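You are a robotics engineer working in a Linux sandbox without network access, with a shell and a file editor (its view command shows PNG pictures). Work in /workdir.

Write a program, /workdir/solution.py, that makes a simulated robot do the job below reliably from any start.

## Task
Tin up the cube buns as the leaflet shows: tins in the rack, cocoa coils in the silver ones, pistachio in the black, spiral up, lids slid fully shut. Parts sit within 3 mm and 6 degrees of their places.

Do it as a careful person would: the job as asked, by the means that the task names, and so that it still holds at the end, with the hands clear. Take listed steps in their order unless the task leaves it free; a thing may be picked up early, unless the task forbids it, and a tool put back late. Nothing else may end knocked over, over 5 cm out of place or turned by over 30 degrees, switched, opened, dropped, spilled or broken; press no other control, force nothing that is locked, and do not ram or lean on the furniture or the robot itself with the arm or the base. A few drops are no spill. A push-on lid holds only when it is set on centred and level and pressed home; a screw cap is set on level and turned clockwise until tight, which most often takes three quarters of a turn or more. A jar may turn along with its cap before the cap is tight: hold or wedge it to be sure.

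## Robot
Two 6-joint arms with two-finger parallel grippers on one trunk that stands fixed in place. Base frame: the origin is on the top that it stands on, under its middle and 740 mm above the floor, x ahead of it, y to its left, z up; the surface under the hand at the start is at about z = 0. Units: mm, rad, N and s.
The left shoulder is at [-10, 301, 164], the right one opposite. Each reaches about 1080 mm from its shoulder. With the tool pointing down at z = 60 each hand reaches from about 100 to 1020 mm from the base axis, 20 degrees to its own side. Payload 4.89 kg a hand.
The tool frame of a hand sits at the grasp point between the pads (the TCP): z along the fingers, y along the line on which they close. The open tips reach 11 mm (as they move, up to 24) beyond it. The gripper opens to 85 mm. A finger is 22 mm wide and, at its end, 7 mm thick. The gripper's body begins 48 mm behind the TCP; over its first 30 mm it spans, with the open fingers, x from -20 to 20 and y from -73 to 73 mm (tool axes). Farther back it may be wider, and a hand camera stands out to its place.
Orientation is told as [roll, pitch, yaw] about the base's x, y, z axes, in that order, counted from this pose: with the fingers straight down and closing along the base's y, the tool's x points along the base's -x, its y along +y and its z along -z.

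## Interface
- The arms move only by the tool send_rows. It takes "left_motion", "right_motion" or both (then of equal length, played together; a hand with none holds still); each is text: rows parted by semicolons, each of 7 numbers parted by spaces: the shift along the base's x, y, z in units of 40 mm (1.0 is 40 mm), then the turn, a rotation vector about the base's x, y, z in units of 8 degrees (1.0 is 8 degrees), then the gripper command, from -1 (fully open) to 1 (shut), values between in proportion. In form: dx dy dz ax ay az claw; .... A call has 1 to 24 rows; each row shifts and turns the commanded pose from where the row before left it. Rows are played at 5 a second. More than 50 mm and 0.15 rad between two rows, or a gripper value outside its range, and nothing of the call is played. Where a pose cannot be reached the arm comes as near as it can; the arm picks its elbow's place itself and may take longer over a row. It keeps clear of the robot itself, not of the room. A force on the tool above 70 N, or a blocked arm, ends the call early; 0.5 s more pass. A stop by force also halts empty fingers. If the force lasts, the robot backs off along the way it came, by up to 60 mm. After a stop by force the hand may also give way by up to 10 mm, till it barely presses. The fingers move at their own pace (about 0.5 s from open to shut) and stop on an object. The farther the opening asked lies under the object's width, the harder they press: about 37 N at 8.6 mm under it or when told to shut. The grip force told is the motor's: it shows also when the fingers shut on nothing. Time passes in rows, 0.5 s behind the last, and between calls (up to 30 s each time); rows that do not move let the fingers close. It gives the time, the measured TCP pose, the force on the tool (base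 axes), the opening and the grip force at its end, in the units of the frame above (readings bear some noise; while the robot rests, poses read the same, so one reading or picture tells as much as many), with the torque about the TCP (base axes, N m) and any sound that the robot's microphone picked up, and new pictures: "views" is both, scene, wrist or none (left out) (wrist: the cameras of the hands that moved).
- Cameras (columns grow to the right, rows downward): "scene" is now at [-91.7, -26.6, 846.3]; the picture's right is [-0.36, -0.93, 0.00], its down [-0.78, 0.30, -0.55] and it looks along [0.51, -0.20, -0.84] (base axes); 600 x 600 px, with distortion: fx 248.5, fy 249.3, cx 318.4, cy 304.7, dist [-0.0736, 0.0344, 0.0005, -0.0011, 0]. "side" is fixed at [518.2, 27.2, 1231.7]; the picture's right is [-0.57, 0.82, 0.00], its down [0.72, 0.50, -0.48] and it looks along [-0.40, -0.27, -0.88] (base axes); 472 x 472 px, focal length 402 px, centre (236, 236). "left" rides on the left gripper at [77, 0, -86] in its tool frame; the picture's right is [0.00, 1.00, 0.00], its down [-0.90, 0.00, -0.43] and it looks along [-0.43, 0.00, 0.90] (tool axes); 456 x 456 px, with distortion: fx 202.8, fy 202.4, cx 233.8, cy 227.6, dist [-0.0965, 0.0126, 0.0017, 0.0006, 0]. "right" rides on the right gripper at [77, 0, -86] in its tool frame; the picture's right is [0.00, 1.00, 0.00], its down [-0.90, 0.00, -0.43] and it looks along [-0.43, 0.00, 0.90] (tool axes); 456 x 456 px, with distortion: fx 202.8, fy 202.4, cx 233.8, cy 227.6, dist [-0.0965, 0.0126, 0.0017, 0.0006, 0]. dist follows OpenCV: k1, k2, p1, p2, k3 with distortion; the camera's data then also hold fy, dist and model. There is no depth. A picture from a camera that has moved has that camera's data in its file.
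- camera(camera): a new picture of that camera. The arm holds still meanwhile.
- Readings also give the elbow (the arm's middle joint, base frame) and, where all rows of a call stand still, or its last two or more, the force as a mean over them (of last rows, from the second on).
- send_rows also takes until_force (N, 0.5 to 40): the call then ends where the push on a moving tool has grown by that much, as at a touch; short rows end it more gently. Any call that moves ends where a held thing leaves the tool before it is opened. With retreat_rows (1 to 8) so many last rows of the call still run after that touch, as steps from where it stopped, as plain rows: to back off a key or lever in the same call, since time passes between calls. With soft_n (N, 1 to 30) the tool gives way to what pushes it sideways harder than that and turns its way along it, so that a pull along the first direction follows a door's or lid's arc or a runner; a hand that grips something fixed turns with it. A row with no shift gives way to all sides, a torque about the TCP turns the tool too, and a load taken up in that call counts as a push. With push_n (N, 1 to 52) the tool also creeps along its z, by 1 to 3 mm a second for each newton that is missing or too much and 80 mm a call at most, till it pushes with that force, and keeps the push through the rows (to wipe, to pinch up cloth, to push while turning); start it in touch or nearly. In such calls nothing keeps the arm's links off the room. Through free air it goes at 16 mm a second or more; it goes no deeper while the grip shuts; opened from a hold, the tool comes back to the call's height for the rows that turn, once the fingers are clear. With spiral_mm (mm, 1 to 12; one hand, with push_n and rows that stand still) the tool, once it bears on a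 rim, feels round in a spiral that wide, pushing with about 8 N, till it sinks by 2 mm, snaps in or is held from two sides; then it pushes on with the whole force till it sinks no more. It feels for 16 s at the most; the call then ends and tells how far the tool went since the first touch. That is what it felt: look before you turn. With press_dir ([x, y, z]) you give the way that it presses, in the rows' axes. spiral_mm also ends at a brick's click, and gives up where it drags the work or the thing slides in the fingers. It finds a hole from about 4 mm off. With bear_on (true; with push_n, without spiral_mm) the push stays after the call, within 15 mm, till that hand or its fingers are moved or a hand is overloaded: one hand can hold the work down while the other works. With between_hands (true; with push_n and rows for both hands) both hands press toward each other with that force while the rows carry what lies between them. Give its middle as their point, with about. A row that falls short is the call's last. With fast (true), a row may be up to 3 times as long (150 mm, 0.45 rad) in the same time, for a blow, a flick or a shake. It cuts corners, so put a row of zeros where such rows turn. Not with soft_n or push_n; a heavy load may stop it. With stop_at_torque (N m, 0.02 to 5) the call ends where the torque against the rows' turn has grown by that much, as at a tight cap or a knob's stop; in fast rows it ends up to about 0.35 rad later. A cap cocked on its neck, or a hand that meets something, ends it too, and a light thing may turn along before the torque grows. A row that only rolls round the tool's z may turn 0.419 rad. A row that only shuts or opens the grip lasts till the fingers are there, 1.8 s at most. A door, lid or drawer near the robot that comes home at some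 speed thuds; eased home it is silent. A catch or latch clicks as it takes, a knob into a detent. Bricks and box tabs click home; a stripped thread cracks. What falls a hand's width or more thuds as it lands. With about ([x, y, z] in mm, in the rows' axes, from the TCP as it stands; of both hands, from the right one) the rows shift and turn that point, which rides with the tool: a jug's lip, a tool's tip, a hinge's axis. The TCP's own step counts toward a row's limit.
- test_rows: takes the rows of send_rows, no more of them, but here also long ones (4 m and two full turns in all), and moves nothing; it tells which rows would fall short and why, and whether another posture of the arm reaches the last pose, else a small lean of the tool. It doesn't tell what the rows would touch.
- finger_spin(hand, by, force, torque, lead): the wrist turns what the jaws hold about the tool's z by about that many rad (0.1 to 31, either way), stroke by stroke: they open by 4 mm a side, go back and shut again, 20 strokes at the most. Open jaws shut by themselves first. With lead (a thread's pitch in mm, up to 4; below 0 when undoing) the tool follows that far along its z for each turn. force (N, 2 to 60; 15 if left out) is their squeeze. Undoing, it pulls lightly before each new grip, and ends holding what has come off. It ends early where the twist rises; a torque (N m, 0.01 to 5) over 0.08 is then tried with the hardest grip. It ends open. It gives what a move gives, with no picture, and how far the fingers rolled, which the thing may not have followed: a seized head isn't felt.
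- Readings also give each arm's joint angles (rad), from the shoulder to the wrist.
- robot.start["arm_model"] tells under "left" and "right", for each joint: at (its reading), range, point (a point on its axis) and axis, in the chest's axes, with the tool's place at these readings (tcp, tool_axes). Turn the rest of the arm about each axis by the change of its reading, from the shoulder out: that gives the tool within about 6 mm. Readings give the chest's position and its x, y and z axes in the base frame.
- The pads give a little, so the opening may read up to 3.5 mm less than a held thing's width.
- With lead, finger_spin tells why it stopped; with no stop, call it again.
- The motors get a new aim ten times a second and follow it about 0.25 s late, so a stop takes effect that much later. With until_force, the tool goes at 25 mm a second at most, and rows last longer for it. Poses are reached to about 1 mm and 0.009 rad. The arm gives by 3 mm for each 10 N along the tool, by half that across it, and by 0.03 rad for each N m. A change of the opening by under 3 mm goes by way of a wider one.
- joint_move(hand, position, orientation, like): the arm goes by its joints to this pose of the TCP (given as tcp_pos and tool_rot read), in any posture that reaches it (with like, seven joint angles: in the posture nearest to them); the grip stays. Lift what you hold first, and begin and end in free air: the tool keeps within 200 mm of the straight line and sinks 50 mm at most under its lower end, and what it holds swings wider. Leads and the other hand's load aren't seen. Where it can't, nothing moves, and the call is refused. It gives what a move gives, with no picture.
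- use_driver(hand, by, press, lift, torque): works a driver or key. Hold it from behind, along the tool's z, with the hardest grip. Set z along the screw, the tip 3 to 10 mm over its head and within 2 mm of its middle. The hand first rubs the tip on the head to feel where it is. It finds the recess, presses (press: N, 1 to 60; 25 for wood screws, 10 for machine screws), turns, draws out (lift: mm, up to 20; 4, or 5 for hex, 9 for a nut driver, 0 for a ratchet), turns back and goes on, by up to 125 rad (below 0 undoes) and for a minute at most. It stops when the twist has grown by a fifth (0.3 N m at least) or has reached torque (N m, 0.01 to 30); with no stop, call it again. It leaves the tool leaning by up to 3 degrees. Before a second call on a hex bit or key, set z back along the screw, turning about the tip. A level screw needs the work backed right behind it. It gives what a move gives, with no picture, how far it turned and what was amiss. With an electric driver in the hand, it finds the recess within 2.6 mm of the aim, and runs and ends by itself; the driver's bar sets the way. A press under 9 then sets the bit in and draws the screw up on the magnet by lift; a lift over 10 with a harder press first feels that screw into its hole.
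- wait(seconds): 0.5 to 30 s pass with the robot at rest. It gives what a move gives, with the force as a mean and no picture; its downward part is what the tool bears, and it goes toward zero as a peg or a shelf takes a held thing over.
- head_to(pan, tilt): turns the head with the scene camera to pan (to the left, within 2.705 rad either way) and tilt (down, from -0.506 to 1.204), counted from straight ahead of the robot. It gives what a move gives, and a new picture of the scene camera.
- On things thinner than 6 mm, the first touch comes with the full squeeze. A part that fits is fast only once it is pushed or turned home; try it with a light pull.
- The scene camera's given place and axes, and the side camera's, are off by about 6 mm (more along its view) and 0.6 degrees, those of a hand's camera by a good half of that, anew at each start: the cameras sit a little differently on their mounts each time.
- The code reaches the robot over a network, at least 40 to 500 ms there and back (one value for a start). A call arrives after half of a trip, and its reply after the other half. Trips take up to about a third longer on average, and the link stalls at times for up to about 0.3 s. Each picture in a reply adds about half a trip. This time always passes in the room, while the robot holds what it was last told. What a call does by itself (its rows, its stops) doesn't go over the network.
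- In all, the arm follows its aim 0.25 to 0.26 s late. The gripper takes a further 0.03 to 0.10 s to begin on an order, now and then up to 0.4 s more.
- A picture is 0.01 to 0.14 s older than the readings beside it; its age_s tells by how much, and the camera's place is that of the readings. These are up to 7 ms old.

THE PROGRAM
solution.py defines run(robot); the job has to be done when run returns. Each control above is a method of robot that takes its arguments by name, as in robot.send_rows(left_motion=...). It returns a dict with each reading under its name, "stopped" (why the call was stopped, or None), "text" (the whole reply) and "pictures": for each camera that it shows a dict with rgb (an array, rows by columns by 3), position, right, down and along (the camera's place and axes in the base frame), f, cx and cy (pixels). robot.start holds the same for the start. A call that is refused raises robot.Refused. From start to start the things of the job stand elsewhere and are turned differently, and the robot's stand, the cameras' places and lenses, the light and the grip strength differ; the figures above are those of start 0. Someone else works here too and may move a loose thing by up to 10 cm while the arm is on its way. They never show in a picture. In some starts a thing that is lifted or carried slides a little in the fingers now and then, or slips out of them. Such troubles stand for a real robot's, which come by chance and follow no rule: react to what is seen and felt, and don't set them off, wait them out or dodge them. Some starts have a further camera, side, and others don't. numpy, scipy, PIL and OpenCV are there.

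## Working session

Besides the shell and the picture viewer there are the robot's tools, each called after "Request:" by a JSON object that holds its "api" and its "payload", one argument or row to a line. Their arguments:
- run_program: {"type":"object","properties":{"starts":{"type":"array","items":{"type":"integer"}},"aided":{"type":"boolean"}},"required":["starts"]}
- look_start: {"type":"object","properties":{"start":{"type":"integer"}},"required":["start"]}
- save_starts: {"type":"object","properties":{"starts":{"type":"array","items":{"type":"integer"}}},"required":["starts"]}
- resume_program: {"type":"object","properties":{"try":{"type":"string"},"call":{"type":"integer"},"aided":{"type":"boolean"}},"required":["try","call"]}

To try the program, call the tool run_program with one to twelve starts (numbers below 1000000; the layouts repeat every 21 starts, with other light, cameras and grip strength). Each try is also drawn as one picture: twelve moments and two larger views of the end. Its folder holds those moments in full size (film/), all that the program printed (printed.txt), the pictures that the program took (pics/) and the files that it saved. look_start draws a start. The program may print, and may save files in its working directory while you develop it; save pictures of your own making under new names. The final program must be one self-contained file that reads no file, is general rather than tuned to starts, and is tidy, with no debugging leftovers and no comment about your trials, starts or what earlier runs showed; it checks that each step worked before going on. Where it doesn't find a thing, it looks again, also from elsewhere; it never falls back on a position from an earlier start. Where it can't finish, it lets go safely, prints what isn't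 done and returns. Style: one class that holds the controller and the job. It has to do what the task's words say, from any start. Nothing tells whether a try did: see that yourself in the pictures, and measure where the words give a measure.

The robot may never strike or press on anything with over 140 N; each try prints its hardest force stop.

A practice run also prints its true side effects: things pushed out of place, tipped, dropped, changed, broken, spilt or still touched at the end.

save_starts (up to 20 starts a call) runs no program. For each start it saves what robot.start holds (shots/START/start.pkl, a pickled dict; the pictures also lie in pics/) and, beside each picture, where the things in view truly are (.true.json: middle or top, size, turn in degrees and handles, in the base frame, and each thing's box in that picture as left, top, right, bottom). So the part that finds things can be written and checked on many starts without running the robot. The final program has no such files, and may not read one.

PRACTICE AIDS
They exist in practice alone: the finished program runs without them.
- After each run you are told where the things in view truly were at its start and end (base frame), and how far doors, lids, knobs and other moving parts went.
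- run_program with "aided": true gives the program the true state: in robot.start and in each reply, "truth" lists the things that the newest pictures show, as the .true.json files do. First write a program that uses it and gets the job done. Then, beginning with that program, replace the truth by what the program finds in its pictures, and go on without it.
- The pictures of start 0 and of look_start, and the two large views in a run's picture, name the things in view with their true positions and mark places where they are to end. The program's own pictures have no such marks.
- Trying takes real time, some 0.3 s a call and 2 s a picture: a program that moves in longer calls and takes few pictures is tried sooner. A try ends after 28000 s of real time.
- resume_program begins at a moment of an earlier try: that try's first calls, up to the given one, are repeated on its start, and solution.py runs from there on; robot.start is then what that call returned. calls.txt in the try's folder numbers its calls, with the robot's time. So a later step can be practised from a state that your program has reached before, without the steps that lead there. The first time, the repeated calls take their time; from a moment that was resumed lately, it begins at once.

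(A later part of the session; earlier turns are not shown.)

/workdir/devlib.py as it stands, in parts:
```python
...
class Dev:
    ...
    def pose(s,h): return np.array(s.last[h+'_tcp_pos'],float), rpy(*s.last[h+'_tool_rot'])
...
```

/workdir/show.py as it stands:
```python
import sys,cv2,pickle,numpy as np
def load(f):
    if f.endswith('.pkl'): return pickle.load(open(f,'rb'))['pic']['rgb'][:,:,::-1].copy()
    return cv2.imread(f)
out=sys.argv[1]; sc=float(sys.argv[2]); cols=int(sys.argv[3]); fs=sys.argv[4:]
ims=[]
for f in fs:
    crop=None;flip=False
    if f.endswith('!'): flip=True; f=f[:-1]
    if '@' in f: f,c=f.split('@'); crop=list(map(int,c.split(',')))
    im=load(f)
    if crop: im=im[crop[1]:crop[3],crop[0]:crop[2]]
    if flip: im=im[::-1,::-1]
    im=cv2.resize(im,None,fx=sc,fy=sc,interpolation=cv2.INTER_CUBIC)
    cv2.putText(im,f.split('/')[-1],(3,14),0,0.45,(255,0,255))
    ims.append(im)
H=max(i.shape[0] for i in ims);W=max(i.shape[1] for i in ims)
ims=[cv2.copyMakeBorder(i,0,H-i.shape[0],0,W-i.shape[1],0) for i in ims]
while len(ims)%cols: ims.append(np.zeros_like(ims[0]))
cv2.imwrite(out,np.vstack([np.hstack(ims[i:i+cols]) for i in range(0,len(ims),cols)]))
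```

```bash
cd /workdir; R=runs/007_start0; grep -v '^t=' $R/printed.txt | cut -c1-1200; python3 show.py v.png 0.85 4 $R/rack?.pkl $R/rack10.pkl
```

```text
TEST -3 0 0 0 0 0 -1 
 {'stopped': None, 'text': 'every row is in reach', 'every row is in reach': ''}
TEST -3 0 0 0 0 0 -1; -8.5 8 0 0 0 0 -1; 0 0 -7 0 0 0 -1 
 {'stopped': None, 'text': "left hand would fall short: row 3 (row 3: the arm would meet the robot's body; short by 216.0 mm and 0.0 rad; no clear posture reaches the last pose from here)", 'left hand would fall short': "row 3 (row 3: the arm would meet the robot's body; short by 216.0 mm and 0.0 rad; no clear posture reaches the last pose from here)"}
TEST -13 0.7 0 0 0 0 -1; 0 0 -7 0 0 0 -1 
 {'stopped': None, 'text': "left hand would fall short: row 2 (row 2: the arm would meet the robot's body; short by 275.0 mm and 0.0 rad; no clear posture reaches the last pose from here)", 'left hand would fall short': "row 2 (row 2: the arm would meet the robot's body; short by 275.0 mm and 0.0 rad; no clear posture reaches the last pose from here)"}
TEST 0 0 0 0 0 20 -1; 0 0 0 0 0 -20 -1; 0 0 0 0 0 -20 -1; 0 0 0 0 0 -10 -1 
 {'stopped': None, 'text': 'left hand would fall short: row 1, 2, 4 (row 1: joint 6 at its end (1 is at the shoulder); short by 2.0 mm and 0.244 rad; another posture of the arm reaches the last pose)', 'left hand would fall short': 'row 1, 2, 4 (row 1: joint 6 at its end (1 is at the shoulder); short by 2.0 mm and 0.244 rad; another posture of the arm reaches the last pose)'}
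TEST -5 -16 0 0 0 0 -1 
 {'stopped': None, 'text': 'left hand would fall short: row 1 (row 1: joint 3 at its end (1 is at the shoulder); short by 393.0 mm and 0.0 rad; no clear posture reaches the last pose from here)', 'left hand would fall short': 'row 1 (row 1: joint 3 at its end (1 is at the shoulder); short by 393.0 mm and 0.0 rad; no clear posture reaches the last pose from here)'}
time: 63.3
left_tcp_pos: [158.6, 371.1, 310.0]
left_tool_rot: [0.035, 0.094, -0.2]
left_contact_force: [-0.8, 0.1, 0.7]
left_moment: [0.01, -0.01, 0.0]
left_gripper_width: 84.9
left_grip_force: 0.0
left_joint angles: [-1.044, -1.229, 0.0, 2.128, 0.902, 1.672, -1.248]
left_elbow: [-135.5, 71.3, 307.7]
left hand out of reach, approached as far as the arm can: row 8 (row 8: the arm can't take that pose from this posture; short by 19.0 mm and 0.0 rad)
right_tcp_pos: [272.0, -756.0, 254.5]
right_tool_rot: [0.0, 0.0, 0.0]
right_contact_force: [0.2, -0.8, -0.4]
right_moment: [0.05, -0.04, -0.05]
right_gripper_width: 85.2
right_grip_force: 0.1
right_joint angles: [-1.353, -0.264, 0.0, 2.033, 1.772, 1.571, -1.353]
right_elbow: [40.3, -312.2, 574.3]
left joints allow a turn about the tool's z of: [1.92, 0.0]
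chest position: [0.2, -0.1, 164.0]
chest axes: [[1.0, -0.0001, 0.0], [0.0001, 1.0, 0.0], [0.0, 0.0, 1.0]]
head pan, tilt: [-0.37, 0.993] None
time: 65.7
left_tcp_pos: [253.1, 276.8, 310.5]
left_tool_rot: [0.035, 0.094, -0.2]
left_contact_force: [0.4, -0.1, -0.6]
left_moment: [0.03, 0.0, -0.03]
left_gripper_width: 84.9
left_grip_force: 0.0
left_joint angles: [0.098, -0.656, 0.0, 2.073, 1.328, 1.614, -0.101]
left_elbow: [-198.4, 437.8, 501.5]
right_tcp_pos: [272.1, -755.6, 254.7]
right_tool_rot: [0.0, 0.0, 0.0]
right_contact_force: [-0.3, 0.2, 0.4]
right_moment: [0.0, 0.01, 0.0]
right_gripper_width: 85.2
right_grip_force: 0.0
right_joint angles: [-1.351, -0.264, 0.0, 2.033, 1.77, 1.571, -1.353]
right_elbow: [40.3, -312.2, 574.3]
left joints allow a turn about the tool's z of: [2.967, -3.142]
chest position: [-0.0, -0.1, 164.0]
chest axes: [[1.0, 0.0, 0.0], [0.0, 1.0, 0.0], [0.0, 0.0, 1.0]]
head pan, tilt: [-0.37, 0.993] None
```

View /workdir/v.png

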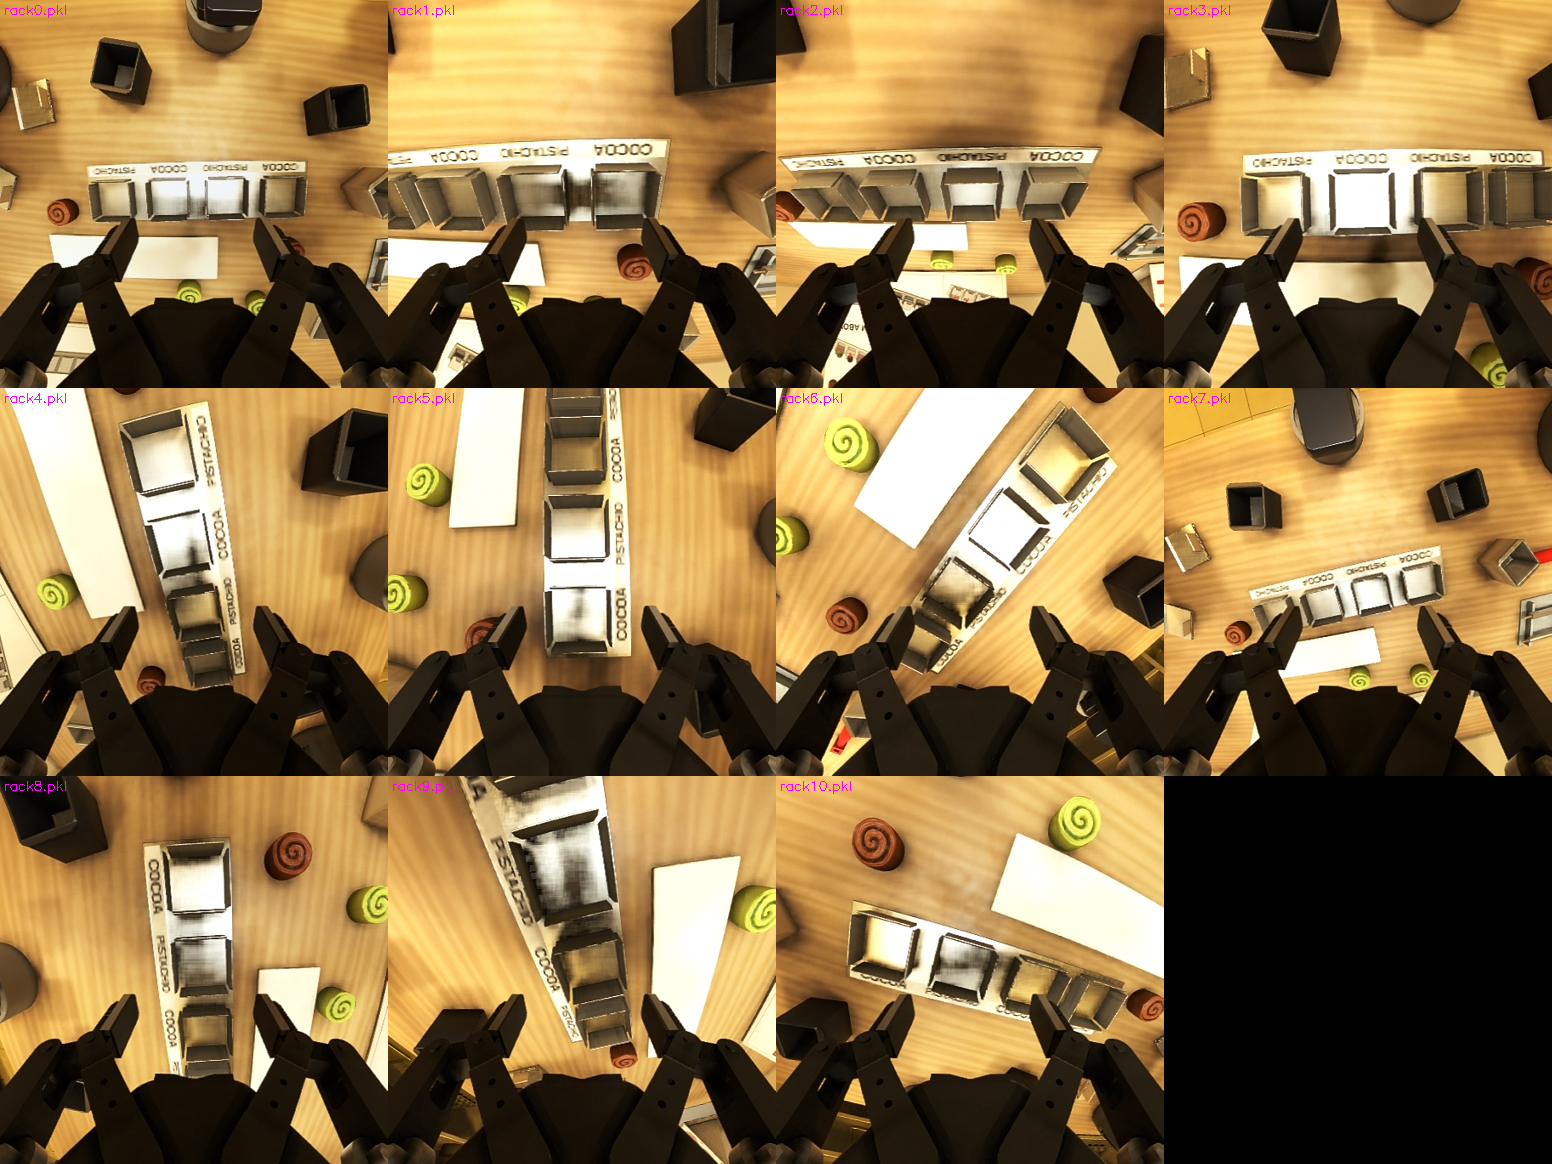

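```bash
cd /workdir; cat > vis.py <<'E'
import numpy as np, cv2, pickle
from scipy.spatial.transform import Rotation as Rot
def load(f): return pickle.load(open(f,'rb'))['pic']
def axes(p):
    A=np.array([p['right'],p['down'],p['along']],float); u,_,v=np.linalg.svd(A); return u@v
def project(p,X,cal=None):
    C=(X-p['position'])@axes(p).T
    if cal is not None: C=(C-cal[:3])@Rot.from_rotvec(cal[3:]).as_matrix()
    z=np.maximum(C[...,2],1e-3); x=C[...,0]/z; y=C[...,1]/z
    k1,k2,p1,p2,k3=p['dist']; r=x*x+y*y; g=1+r*(k1+r*(k2+r*k3))
    return np.stack([p['f']*(x*g+2*p1*x*y+p2*(r+2*x*x))+p['cx'],p['fy']*(y*g+p1*(r+2*y*y)+2*p2*x*y)+p['cy']],-1)
def rect(p,pose,z,xr,yr,res,cal=None):
    x,y,a=pose; a=np.radians(a)
    u,v=np.meshgrid(np.arange(xr[0],xr[1],res),np.arange(yr[1],yr[0],-res))
    X=np.stack([x+u*np.cos(a)-v*np.sin(a),y+u*np.sin(a)+v*np.cos(a),np.full(u.shape,z)],-1)
    q=project(p,X,cal).astype(np.float32)
    return cv2.remap(p['rgb'],q[...,0],q[...,1],cv2.INTER_CUBIC)[:,:,::-1].copy()
def ticks(im,xr,yr,res,st=10):
    for x in range(int(np.ceil(xr[0]/st))*st,int(xr[1]),st):
        c=int(round((x-xr[0])/res)); cv2.line(im,(c,0),(c,10 if x%50 else 20),(255,0,0)); 
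        if x%20==0: cv2.putText(im,str(x),(c-10,32),0,0.35,(255,0,0))
    for y in range(int(np.ceil(yr[0]/st))*st,int(yr[1]),st):
        c=int(round((yr[1]-y)/res)); cv2.line(im,(0,c),(10,c),(255,0,0)); cv2.putText(im,str(y),(12,c+4),0,0.35,(255,0,0))
    return im
E
python3 - <<'E'
import sys; sys.path.insert(0,'/workdir')
from vis import *
R='/workdir/runs/007_start0/'
xr=(-195,195);yr=(-58,58)
ims=[ticks(rect(load(R+f'rack{i}.pkl'),(260,-34,-89),z,xr,yr,0.25),xr,yr,0.25) for i,z in((3,3),(3,29),(5,29))]
cv2.imwrite('/workdir/v.png',np.vstack(ims))
xr=(-48,48);yr=(-48,48)
ims=[ticks(rect(load(R+f'tin{i}.pkl'),(489,193,-101),56,xr,yr,0.19),xr,yr,0.19) for i in (0,1,2,3,4,6)]
cv2.imwrite('/workdir/v2.png',np.vstack([np.hstack(ims[:3]),np.hstack(ims[3:])]))
E
```

```text
(no output)
```

View /workdir/v.png

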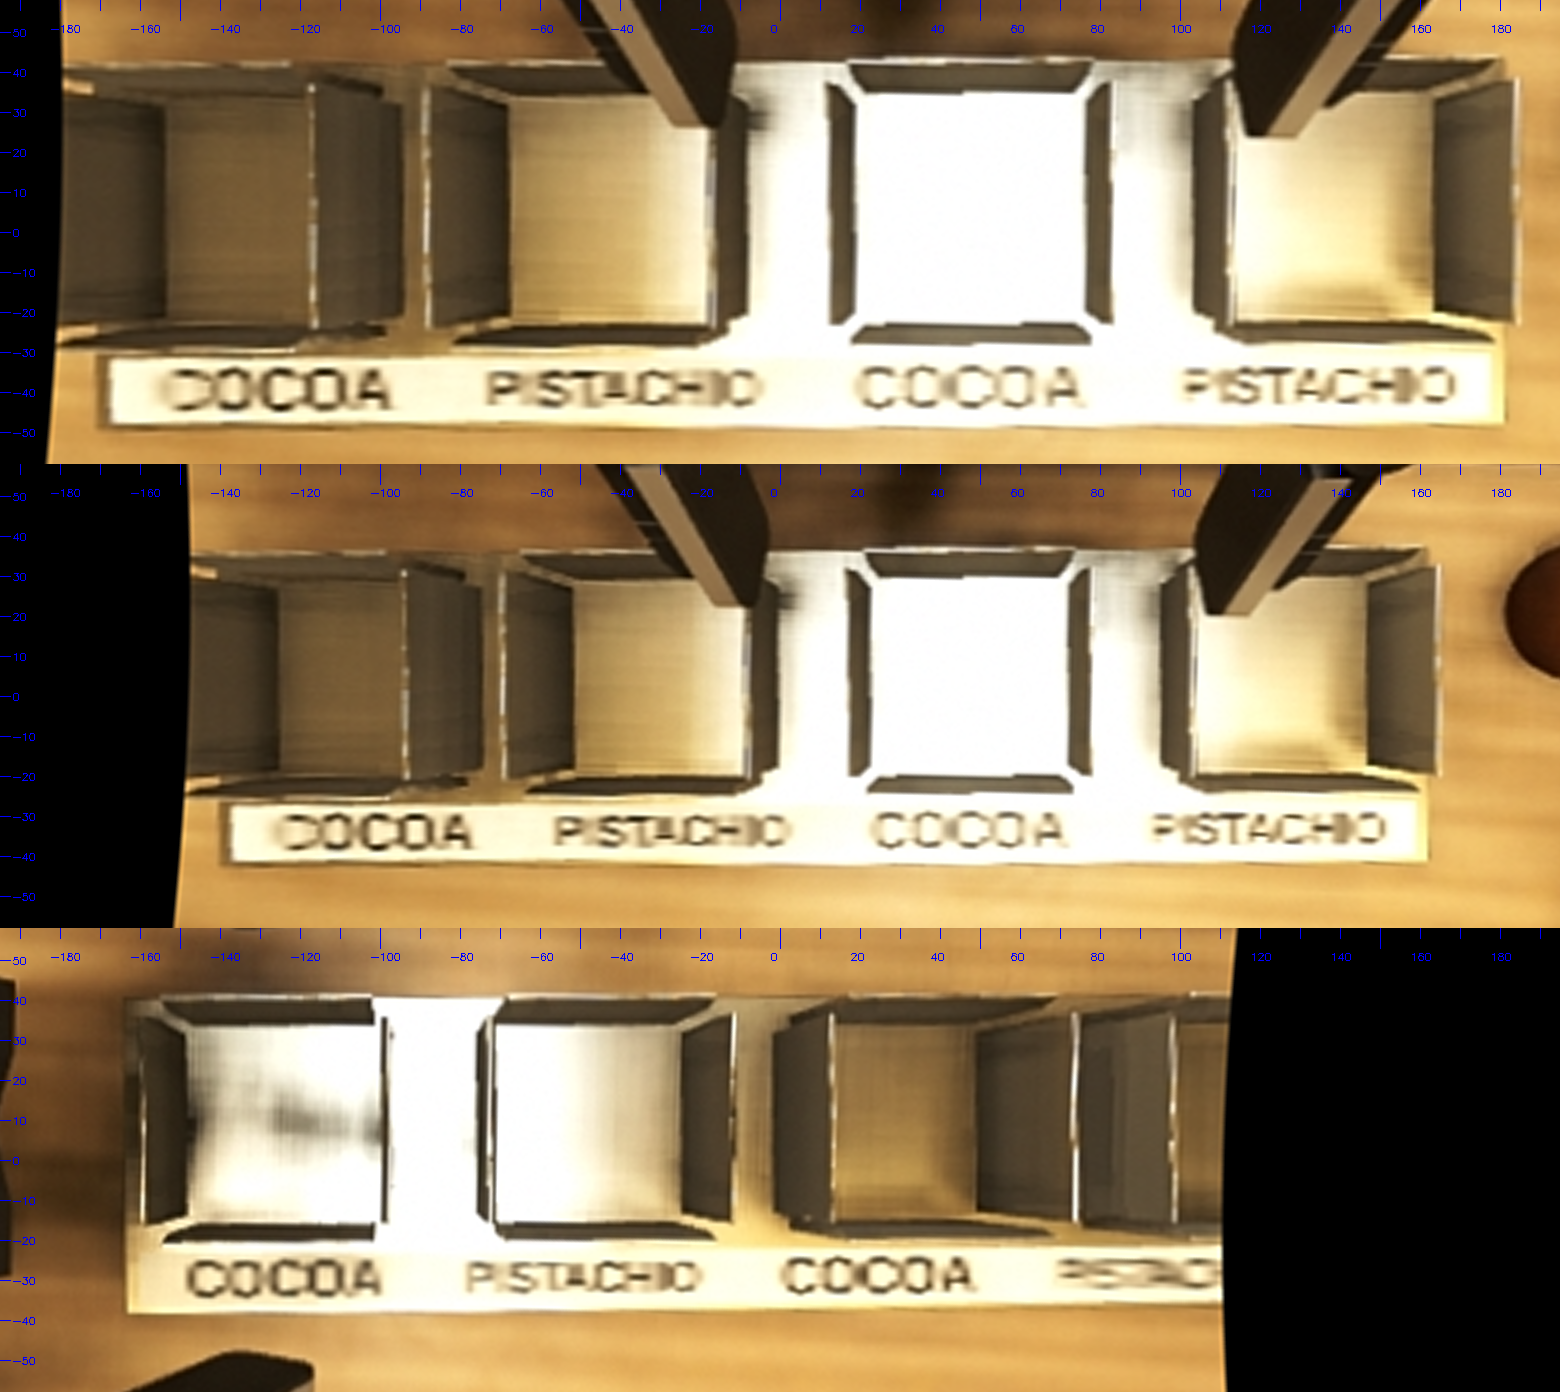

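View /workdir/v2.png

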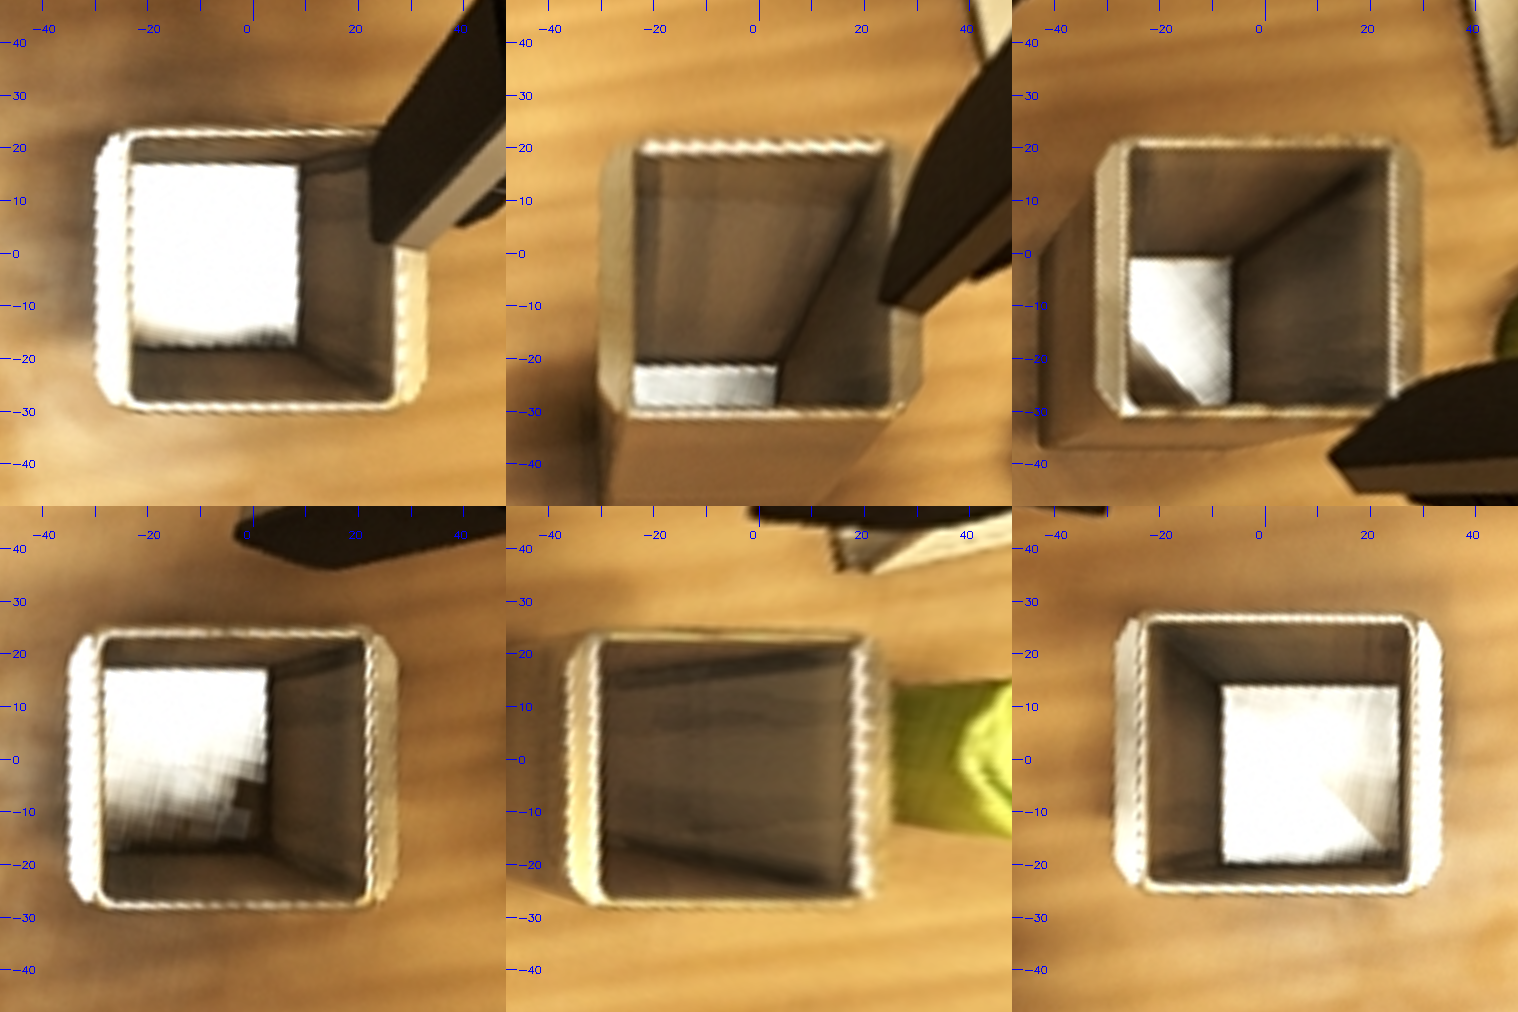

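```bash
cd /workdir; cat > dims.py <<'E'
from vis import *
from scipy.optimize import least_squares
import sys
def fingermask():
    m=np.zeros((456,456),np.uint8)
    poly=np.array([(0,335),(50,300),(100,292),(135,248),(172,248),(172,340),(290,340),(290,248),(330,248),(365,292),(415,300),(456,335),(456,456),(0,456)])
    cv2.fillPoly(m,[poly],1); return m
FM=fingermask()
def place(P,pose):
    a=np.radians(pose[2]);R=np.array([[np.cos(a),-np.sin(a),0],[np.sin(a),np.cos(a),0],[0,0,1]])
    return P@R.T+[pose[0],pose[1],0]
def rack(d):
    S=[]
    def add(a,b,n,tag,vis=None):
        a=np.array(a,float);b=np.array(b,float)
        for i in range(n): S.append((a+(b-a)*i/n,a+(b-a)*(i+1)/n,tag))
    L,W,z=d['L'],d['W'],d['zp']
    add((-175,-W,z),(175,-W,z),14,'front'); add((-L,-42,z),(-L,-10,z),2,'end');add((L,-42,z),(L,-10,z),2,'end')
    for k in (-1.5,-.5,.5,1.5):
        cx=k*d['pitch'];cy=d['cy']
        for s in(-1,1):
            r,zr=d['rim'],d['zr']
            add((cx+s*r,cy-24,zr),(cx+s*r,cy+24,zr),2,'rim');add((cx-24,cy+s*r,zr),(cx+24,cy+s*r,zr),2,'rim')
            f=d['floor']
            add((cx+s*f,cy-22,z),(cx+s*f,cy+22,z),2,('floor',-s,0));add((cx-22,cy+s*f,z),(cx+22,cy+s*f,z),2,('floor',0,-s))
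    return S
def profiles(p,img,A,B,cal,rng):
    t=np.linspace(0.05,0.95,8)[None,:,None]
    q=project(p,A[:,None]*(1-t)+B[:,None]*t,cal)
    d=q[:,-1]-q[:,0]; n=np.stack([-d[:,1],d[:,0]],-1); n/=np.linalg.norm(n,axis=1)[:,None]+1e-9
    off=np.arange(-rng,rng+.01,0.25)
    s=(q[:,:,None,:]+n[:,None,None,:]*off[None,None,:,None]).astype(np.float32)
    sh=s.shape[:3]
    v=cv2.remap(img,s[...,0].reshape(-1,sh[2]),s[...,1].reshape(-1,sh[2]),cv2.INTER_LINEAR).reshape(*sh,3).mean(1)
    g=np.linalg.norm(np.gradient(v,axis=1),axis=2)*4
    qi=np.clip(q.round().astype(int),0,455)
    ok=(q.min((1,2))>4)&(q.max((1,2))<451)&~FM[qi[...,1],qi[...,0]].any(1)
    return q.mean(1),n,off,g,ok
def solve(pics,model,d0,free,pose,cal,freecal=True,freepose=True,sched=(4,3,2,1.5,1.2,1,1,1),intr=False,fixcal=None):
    imgs=[cv2.GaussianBlur(p['rgb'].astype(np.float32),(0,0),0.6) for p in pics]
    x=np.r_[pose,cal,[d0[k] for k in free],0,0,0,0]
    def mod(p,x):
        if not intr: return p
        q=dict(p);q['f']=p['f']+x[-4];q['fy']=p['fy']+x[-4];q['cx']=p['cx']+x[-3];q['cy']=p['cy']+x[-2];q['dist']=p['dist']+np.array([x[-1],0,0,0,0]);return q
    def geom(x):
        d=dict(d0);d.update(zip(free,x[9:]));S=model(d)
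        return place(np.array([s[0] for s in S]),x[:3]),place(np.array([s[1] for s in S]),x[:3]),[s[2] for s in S],d
    x0=x.copy()
    for sig in sched:
        A,B,tags,d=geom(x);obs=[]
        for p,img in zip(pics,imgs):
            c,n,off,g,ok=profiles(mod(p,x),img,A,B,x[3:9],3*sig)
            for i,t in enumerate(tags):
                if isinstance(t,tuple):
                    nn=place(np.array([t[1],t[2],0.]),(0,0,x[2]));v=p['position']-A[i];v=v/v[2]
                    if t[0]=='floor' and not(0.0<v@nn<1.5): ok[i]=False
                    if t[0]=='out' and not(v@nn>0.1): ok[i]=False
            w=g**2*np.exp(-off**2/2/sig**2); m=(w*off).sum(1)/(w.sum(1)+1e-9)
            for _ in range(3):
                w=g**2*np.exp(-(off-m[:,None])**2/2/sig**2); m=(w*off).sum(1)/(w.sum(1)+1e-9)
            st=np.sqrt(w.sum(1)/np.exp(-off**2/2/sig**2).sum())
            obs.append((c+n*m[:,None],n,ok*st/(st+8)))
        t=np.linspace(0.05,0.95,8)[None,:,None]
        def res(x):
            A,B,_,_=geom(x);X=A[:,None]*(1-t)+B[:,None]*t
            r=[((project(mod(p,x),X,x[3:9]).mean(1)-c)*n).sum(1)*w for p,(c,n,w) in zip(pics,obs)]
            pr=np.r_[[0.01 if freepose else 100]*3,np.array([.05,.05,.05,20,20,20])*(1 if freecal else 1e4),[0.02]*len(free),[0.02,0.02,0.02,1]]
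            return np.r_[np.concatenate(r),(x-x0)*pr]
        o=least_squares(res,x,loss='cauchy',f_scale=sig*0.4,x_scale=np.r_[[1]*6,[.005]*3,[1]*len(free),1,1,1,.01],max_nfev=8);x=o.x
    A,B,tags,d=geom(x)
    r=o.fun[:-len(x)];r=r[r!=0]
    print('pose',x[:3].round(2),'cal',x[3:6].round(2),np.degrees(x[6:9]).round(2),{k:round(d[k],2) for k in free},'intr',x[-4:].round(3),'med',np.median(abs(r)).round(3),len(r))
    return x,d,A,B
def draw(p,A,B,cal,sc=3):
    im=cv2.resize(p['rgb'][:,:,::-1],None,fx=sc,fy=sc,interpolation=cv2.INTER_CUBIC)
    for a,b in zip(A,B):
        q=(project(p,np.array([a*.9+b*.1,a*.1+b*.9]),cal)+.5)*sc-.5
        if abs(q).max()<3000: cv2.line(im,tuple((q[0]*16).astype(int)),tuple((q[1]*16).astype(int)),(255,0,0),1,cv2.LINE_AA,4)
    return im
if __name__=='__main__':
    R='/workdir/runs/007_start0/'
    pics=[load(R+f'rack{i}.pkl') for i in range(11)]
    d=dict(L=180,W=47,zp=3,pitch=90,cy=9,rim=32,zr=28.5,floor=29)
    x,d,A,B=solve(pics,rack,d,[],(260,-34,-89),np.zeros(6))
    x,d,A,B=solve(pics,rack,d,list(d),x[:3],x[3:9])
    x,d,A,B=solve(pics,rack,d,list(d),x[:3],x[3:9],sched=(1.5,1,1,1))
    solve(pics,rack,d,list(d),x[:3],x[3:9],sched=(1.5,1,1,1),intr=True)
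    np.save('cal0.npy',x[3:9])
    cv2.imwrite('v.png',np.vstack([np.hstack([draw(pics[i],A,B,x[3:9],2)[:640] for i in ii]) for ii in((3,5),(1,10))]))
E
python3 dims.py
```

```text
pose [259.67 -35.11 -88.66] cal [ 1.23  3.69 -6.2 ] [ 0.31  0.46 -0.02] {} intr [0. 0. 0. 0.] med 0.513 633
pose [259.81 -34.7  -88.59] cal [ 1.43  3.22 -4.14] [ 0.22  0.4  -0.1 ] {'L': np.float64(179.92), 'W': np.float64(46.75), 'zp': np.float64(2.76), 'pitch': np.float64(88.31), 'cy': np.float64(8.79), 'rim': np.float64(31.19), 'zr': np.float64(28.58), 'floor': np.float64(29.35)} intr [0. 0. 0. 0.] med 0.251 632
pose [259.81 -34.69 -88.59] cal [ 1.45  3.21 -4.13] [ 0.22  0.39 -0.1 ] {'L': np.float64(179.92), 'W': np.float64(46.75), 'zp': np.float64(2.76), 'pitch': np.float64(88.3), 'cy': np.float64(8.79), 'rim': np.float64(31.19), 'zr': np.float64(28.58), 'floor': np.float64(29.35)} intr [0. 0. 0. 0.] med 0.251 633
pose [259.79 -34.71 -88.59] cal [ 1.39  3.41 -4.05] [ 0.17  0.37 -0.09] {'L': np.float64(179.99), 'W': np.float64(46.79), 'zp': np.float64(2.77), 'pitch': np.float64(88.35), 'cy': np.float64(8.81), 'rim': np.float64(31.19), 'zr': np.float64(28.64), 'floor': np.float64(29.38)} intr [-0.338 -0.144  0.362  0.   ] med 0.25 632
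```

View /workdir/v.png

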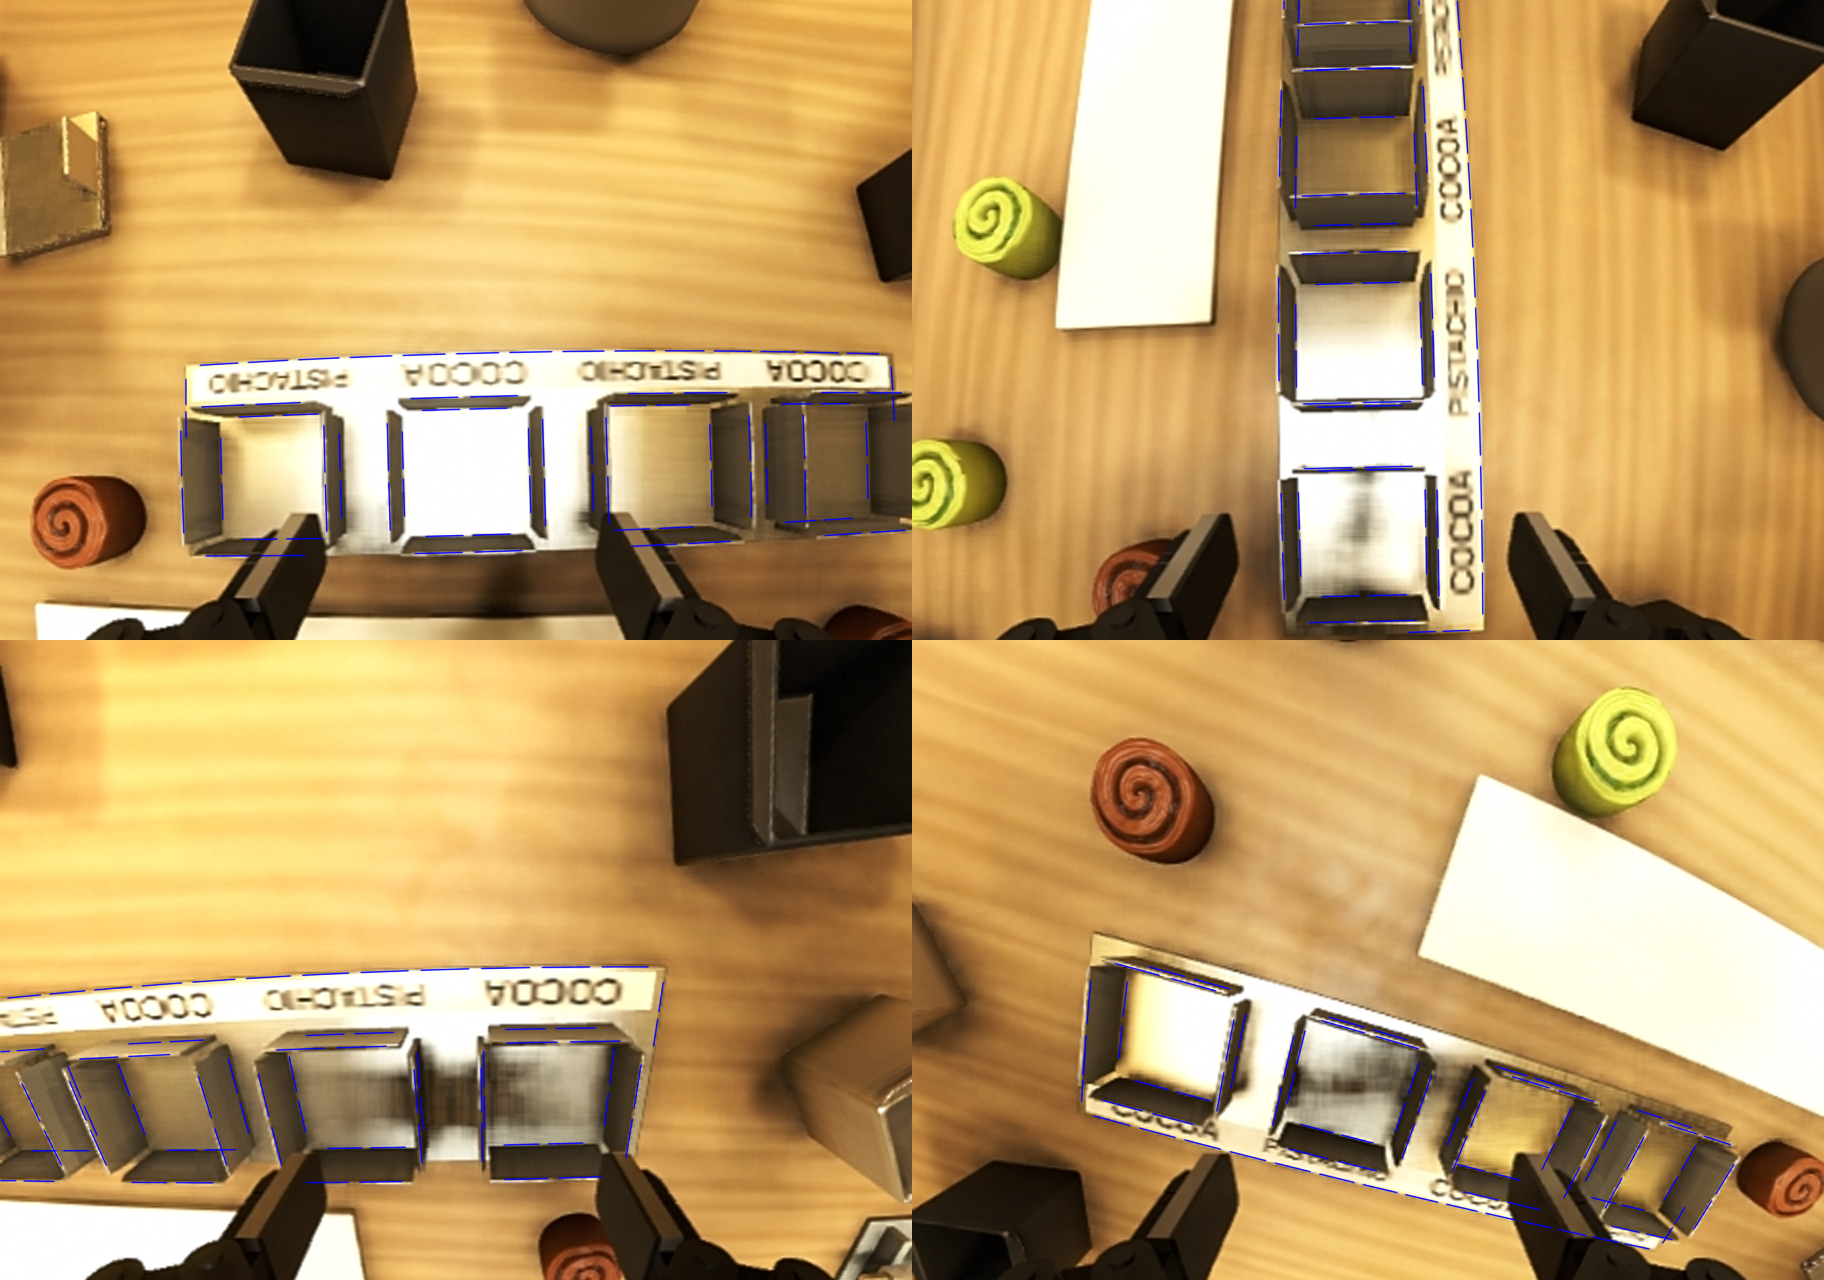

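```bash
cd /workdir; python3 - <<'E'
from dims import *
cal=np.load('cal0.npy')
R='/workdir/runs/007_start0/'
xr=(-40,40);yr=(-40,40)
ims=[ticks(rect(load(R+f'tin{i}.pkl'),(489,193,-101),56,xr,yr,0.15,cal),xr,yr,0.15,5) for i in (0,1,2,3,4,6)]
cv2.imwrite('/workdir/v2.png',np.vstack([np.hstack(ims[:3]),np.hstack(ims[3:])]))
def tin(d):
    S=[]
    def add(a,b,n,tag):
        a=np.array(a,float);b=np.array(b,float)
        for i in range(n): S.append((a+(b-a)*i/n,a+(b-a)*(i+1)/n,tag))
    for s in(-1,1):
        add((s*d['fl'],-18,d['zf']),(s*d['fl'],18,d['zf']),2,'fl')
        add((s*d['ix'],-20,d['z']),(s*d['ix'],20,d['z']),2,'ix')
        add((-20,s*d['ry'],d['z']),(20,s*d['ry'],d['z']),2,'ry')
        add((-20,s*d['by'],0),(20,s*d['by'],0),2,('out',0,s))
        add((s*d['bx'],-20,0),(s*d['bx'],20,0),2,('out',s,0))
    return S
pics=[load(R+f'tin{i}.pkl') for i in range(7)]
d=dict(fl=32,zf=55.5,ix=26,z=56,ry=27,by=28,bx=28)
x,d,A,B=solve(pics,tin,d,list(d),(489,193,-101),cal,freecal=False,sched=(2,1.5,1,1,1))
cv2.imwrite('v.png',np.vstack([np.hstack([draw(pics[i],A,B,cal,4)[600:1200,640:1200] for i in ii]) for ii in((0,1,2),(3,4,6))]))
E
python3 show.py v3.png 5 4 runs/007_start0/coil{0,1,2,3}.pkl@150,170,230,270 runs/007_start0/coil{0,1,2,3}.pkl@190,170,270,270
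```

```text
pose [ 488.75  192.75 -100.86] cal [ 1.45  3.21 -4.13] [ 0.22  0.39 -0.1 ] {'fl': np.float64(32.03), 'zf': np.float64(55.86), 'ix': np.float64(25.73), 'z': np.float64(55.69), 'ry': np.float64(25.83), 'by': np.float64(27.85), 'bx': np.float64(27.74)} intr [0. 0. 0. 0.] med 0.21 82
```

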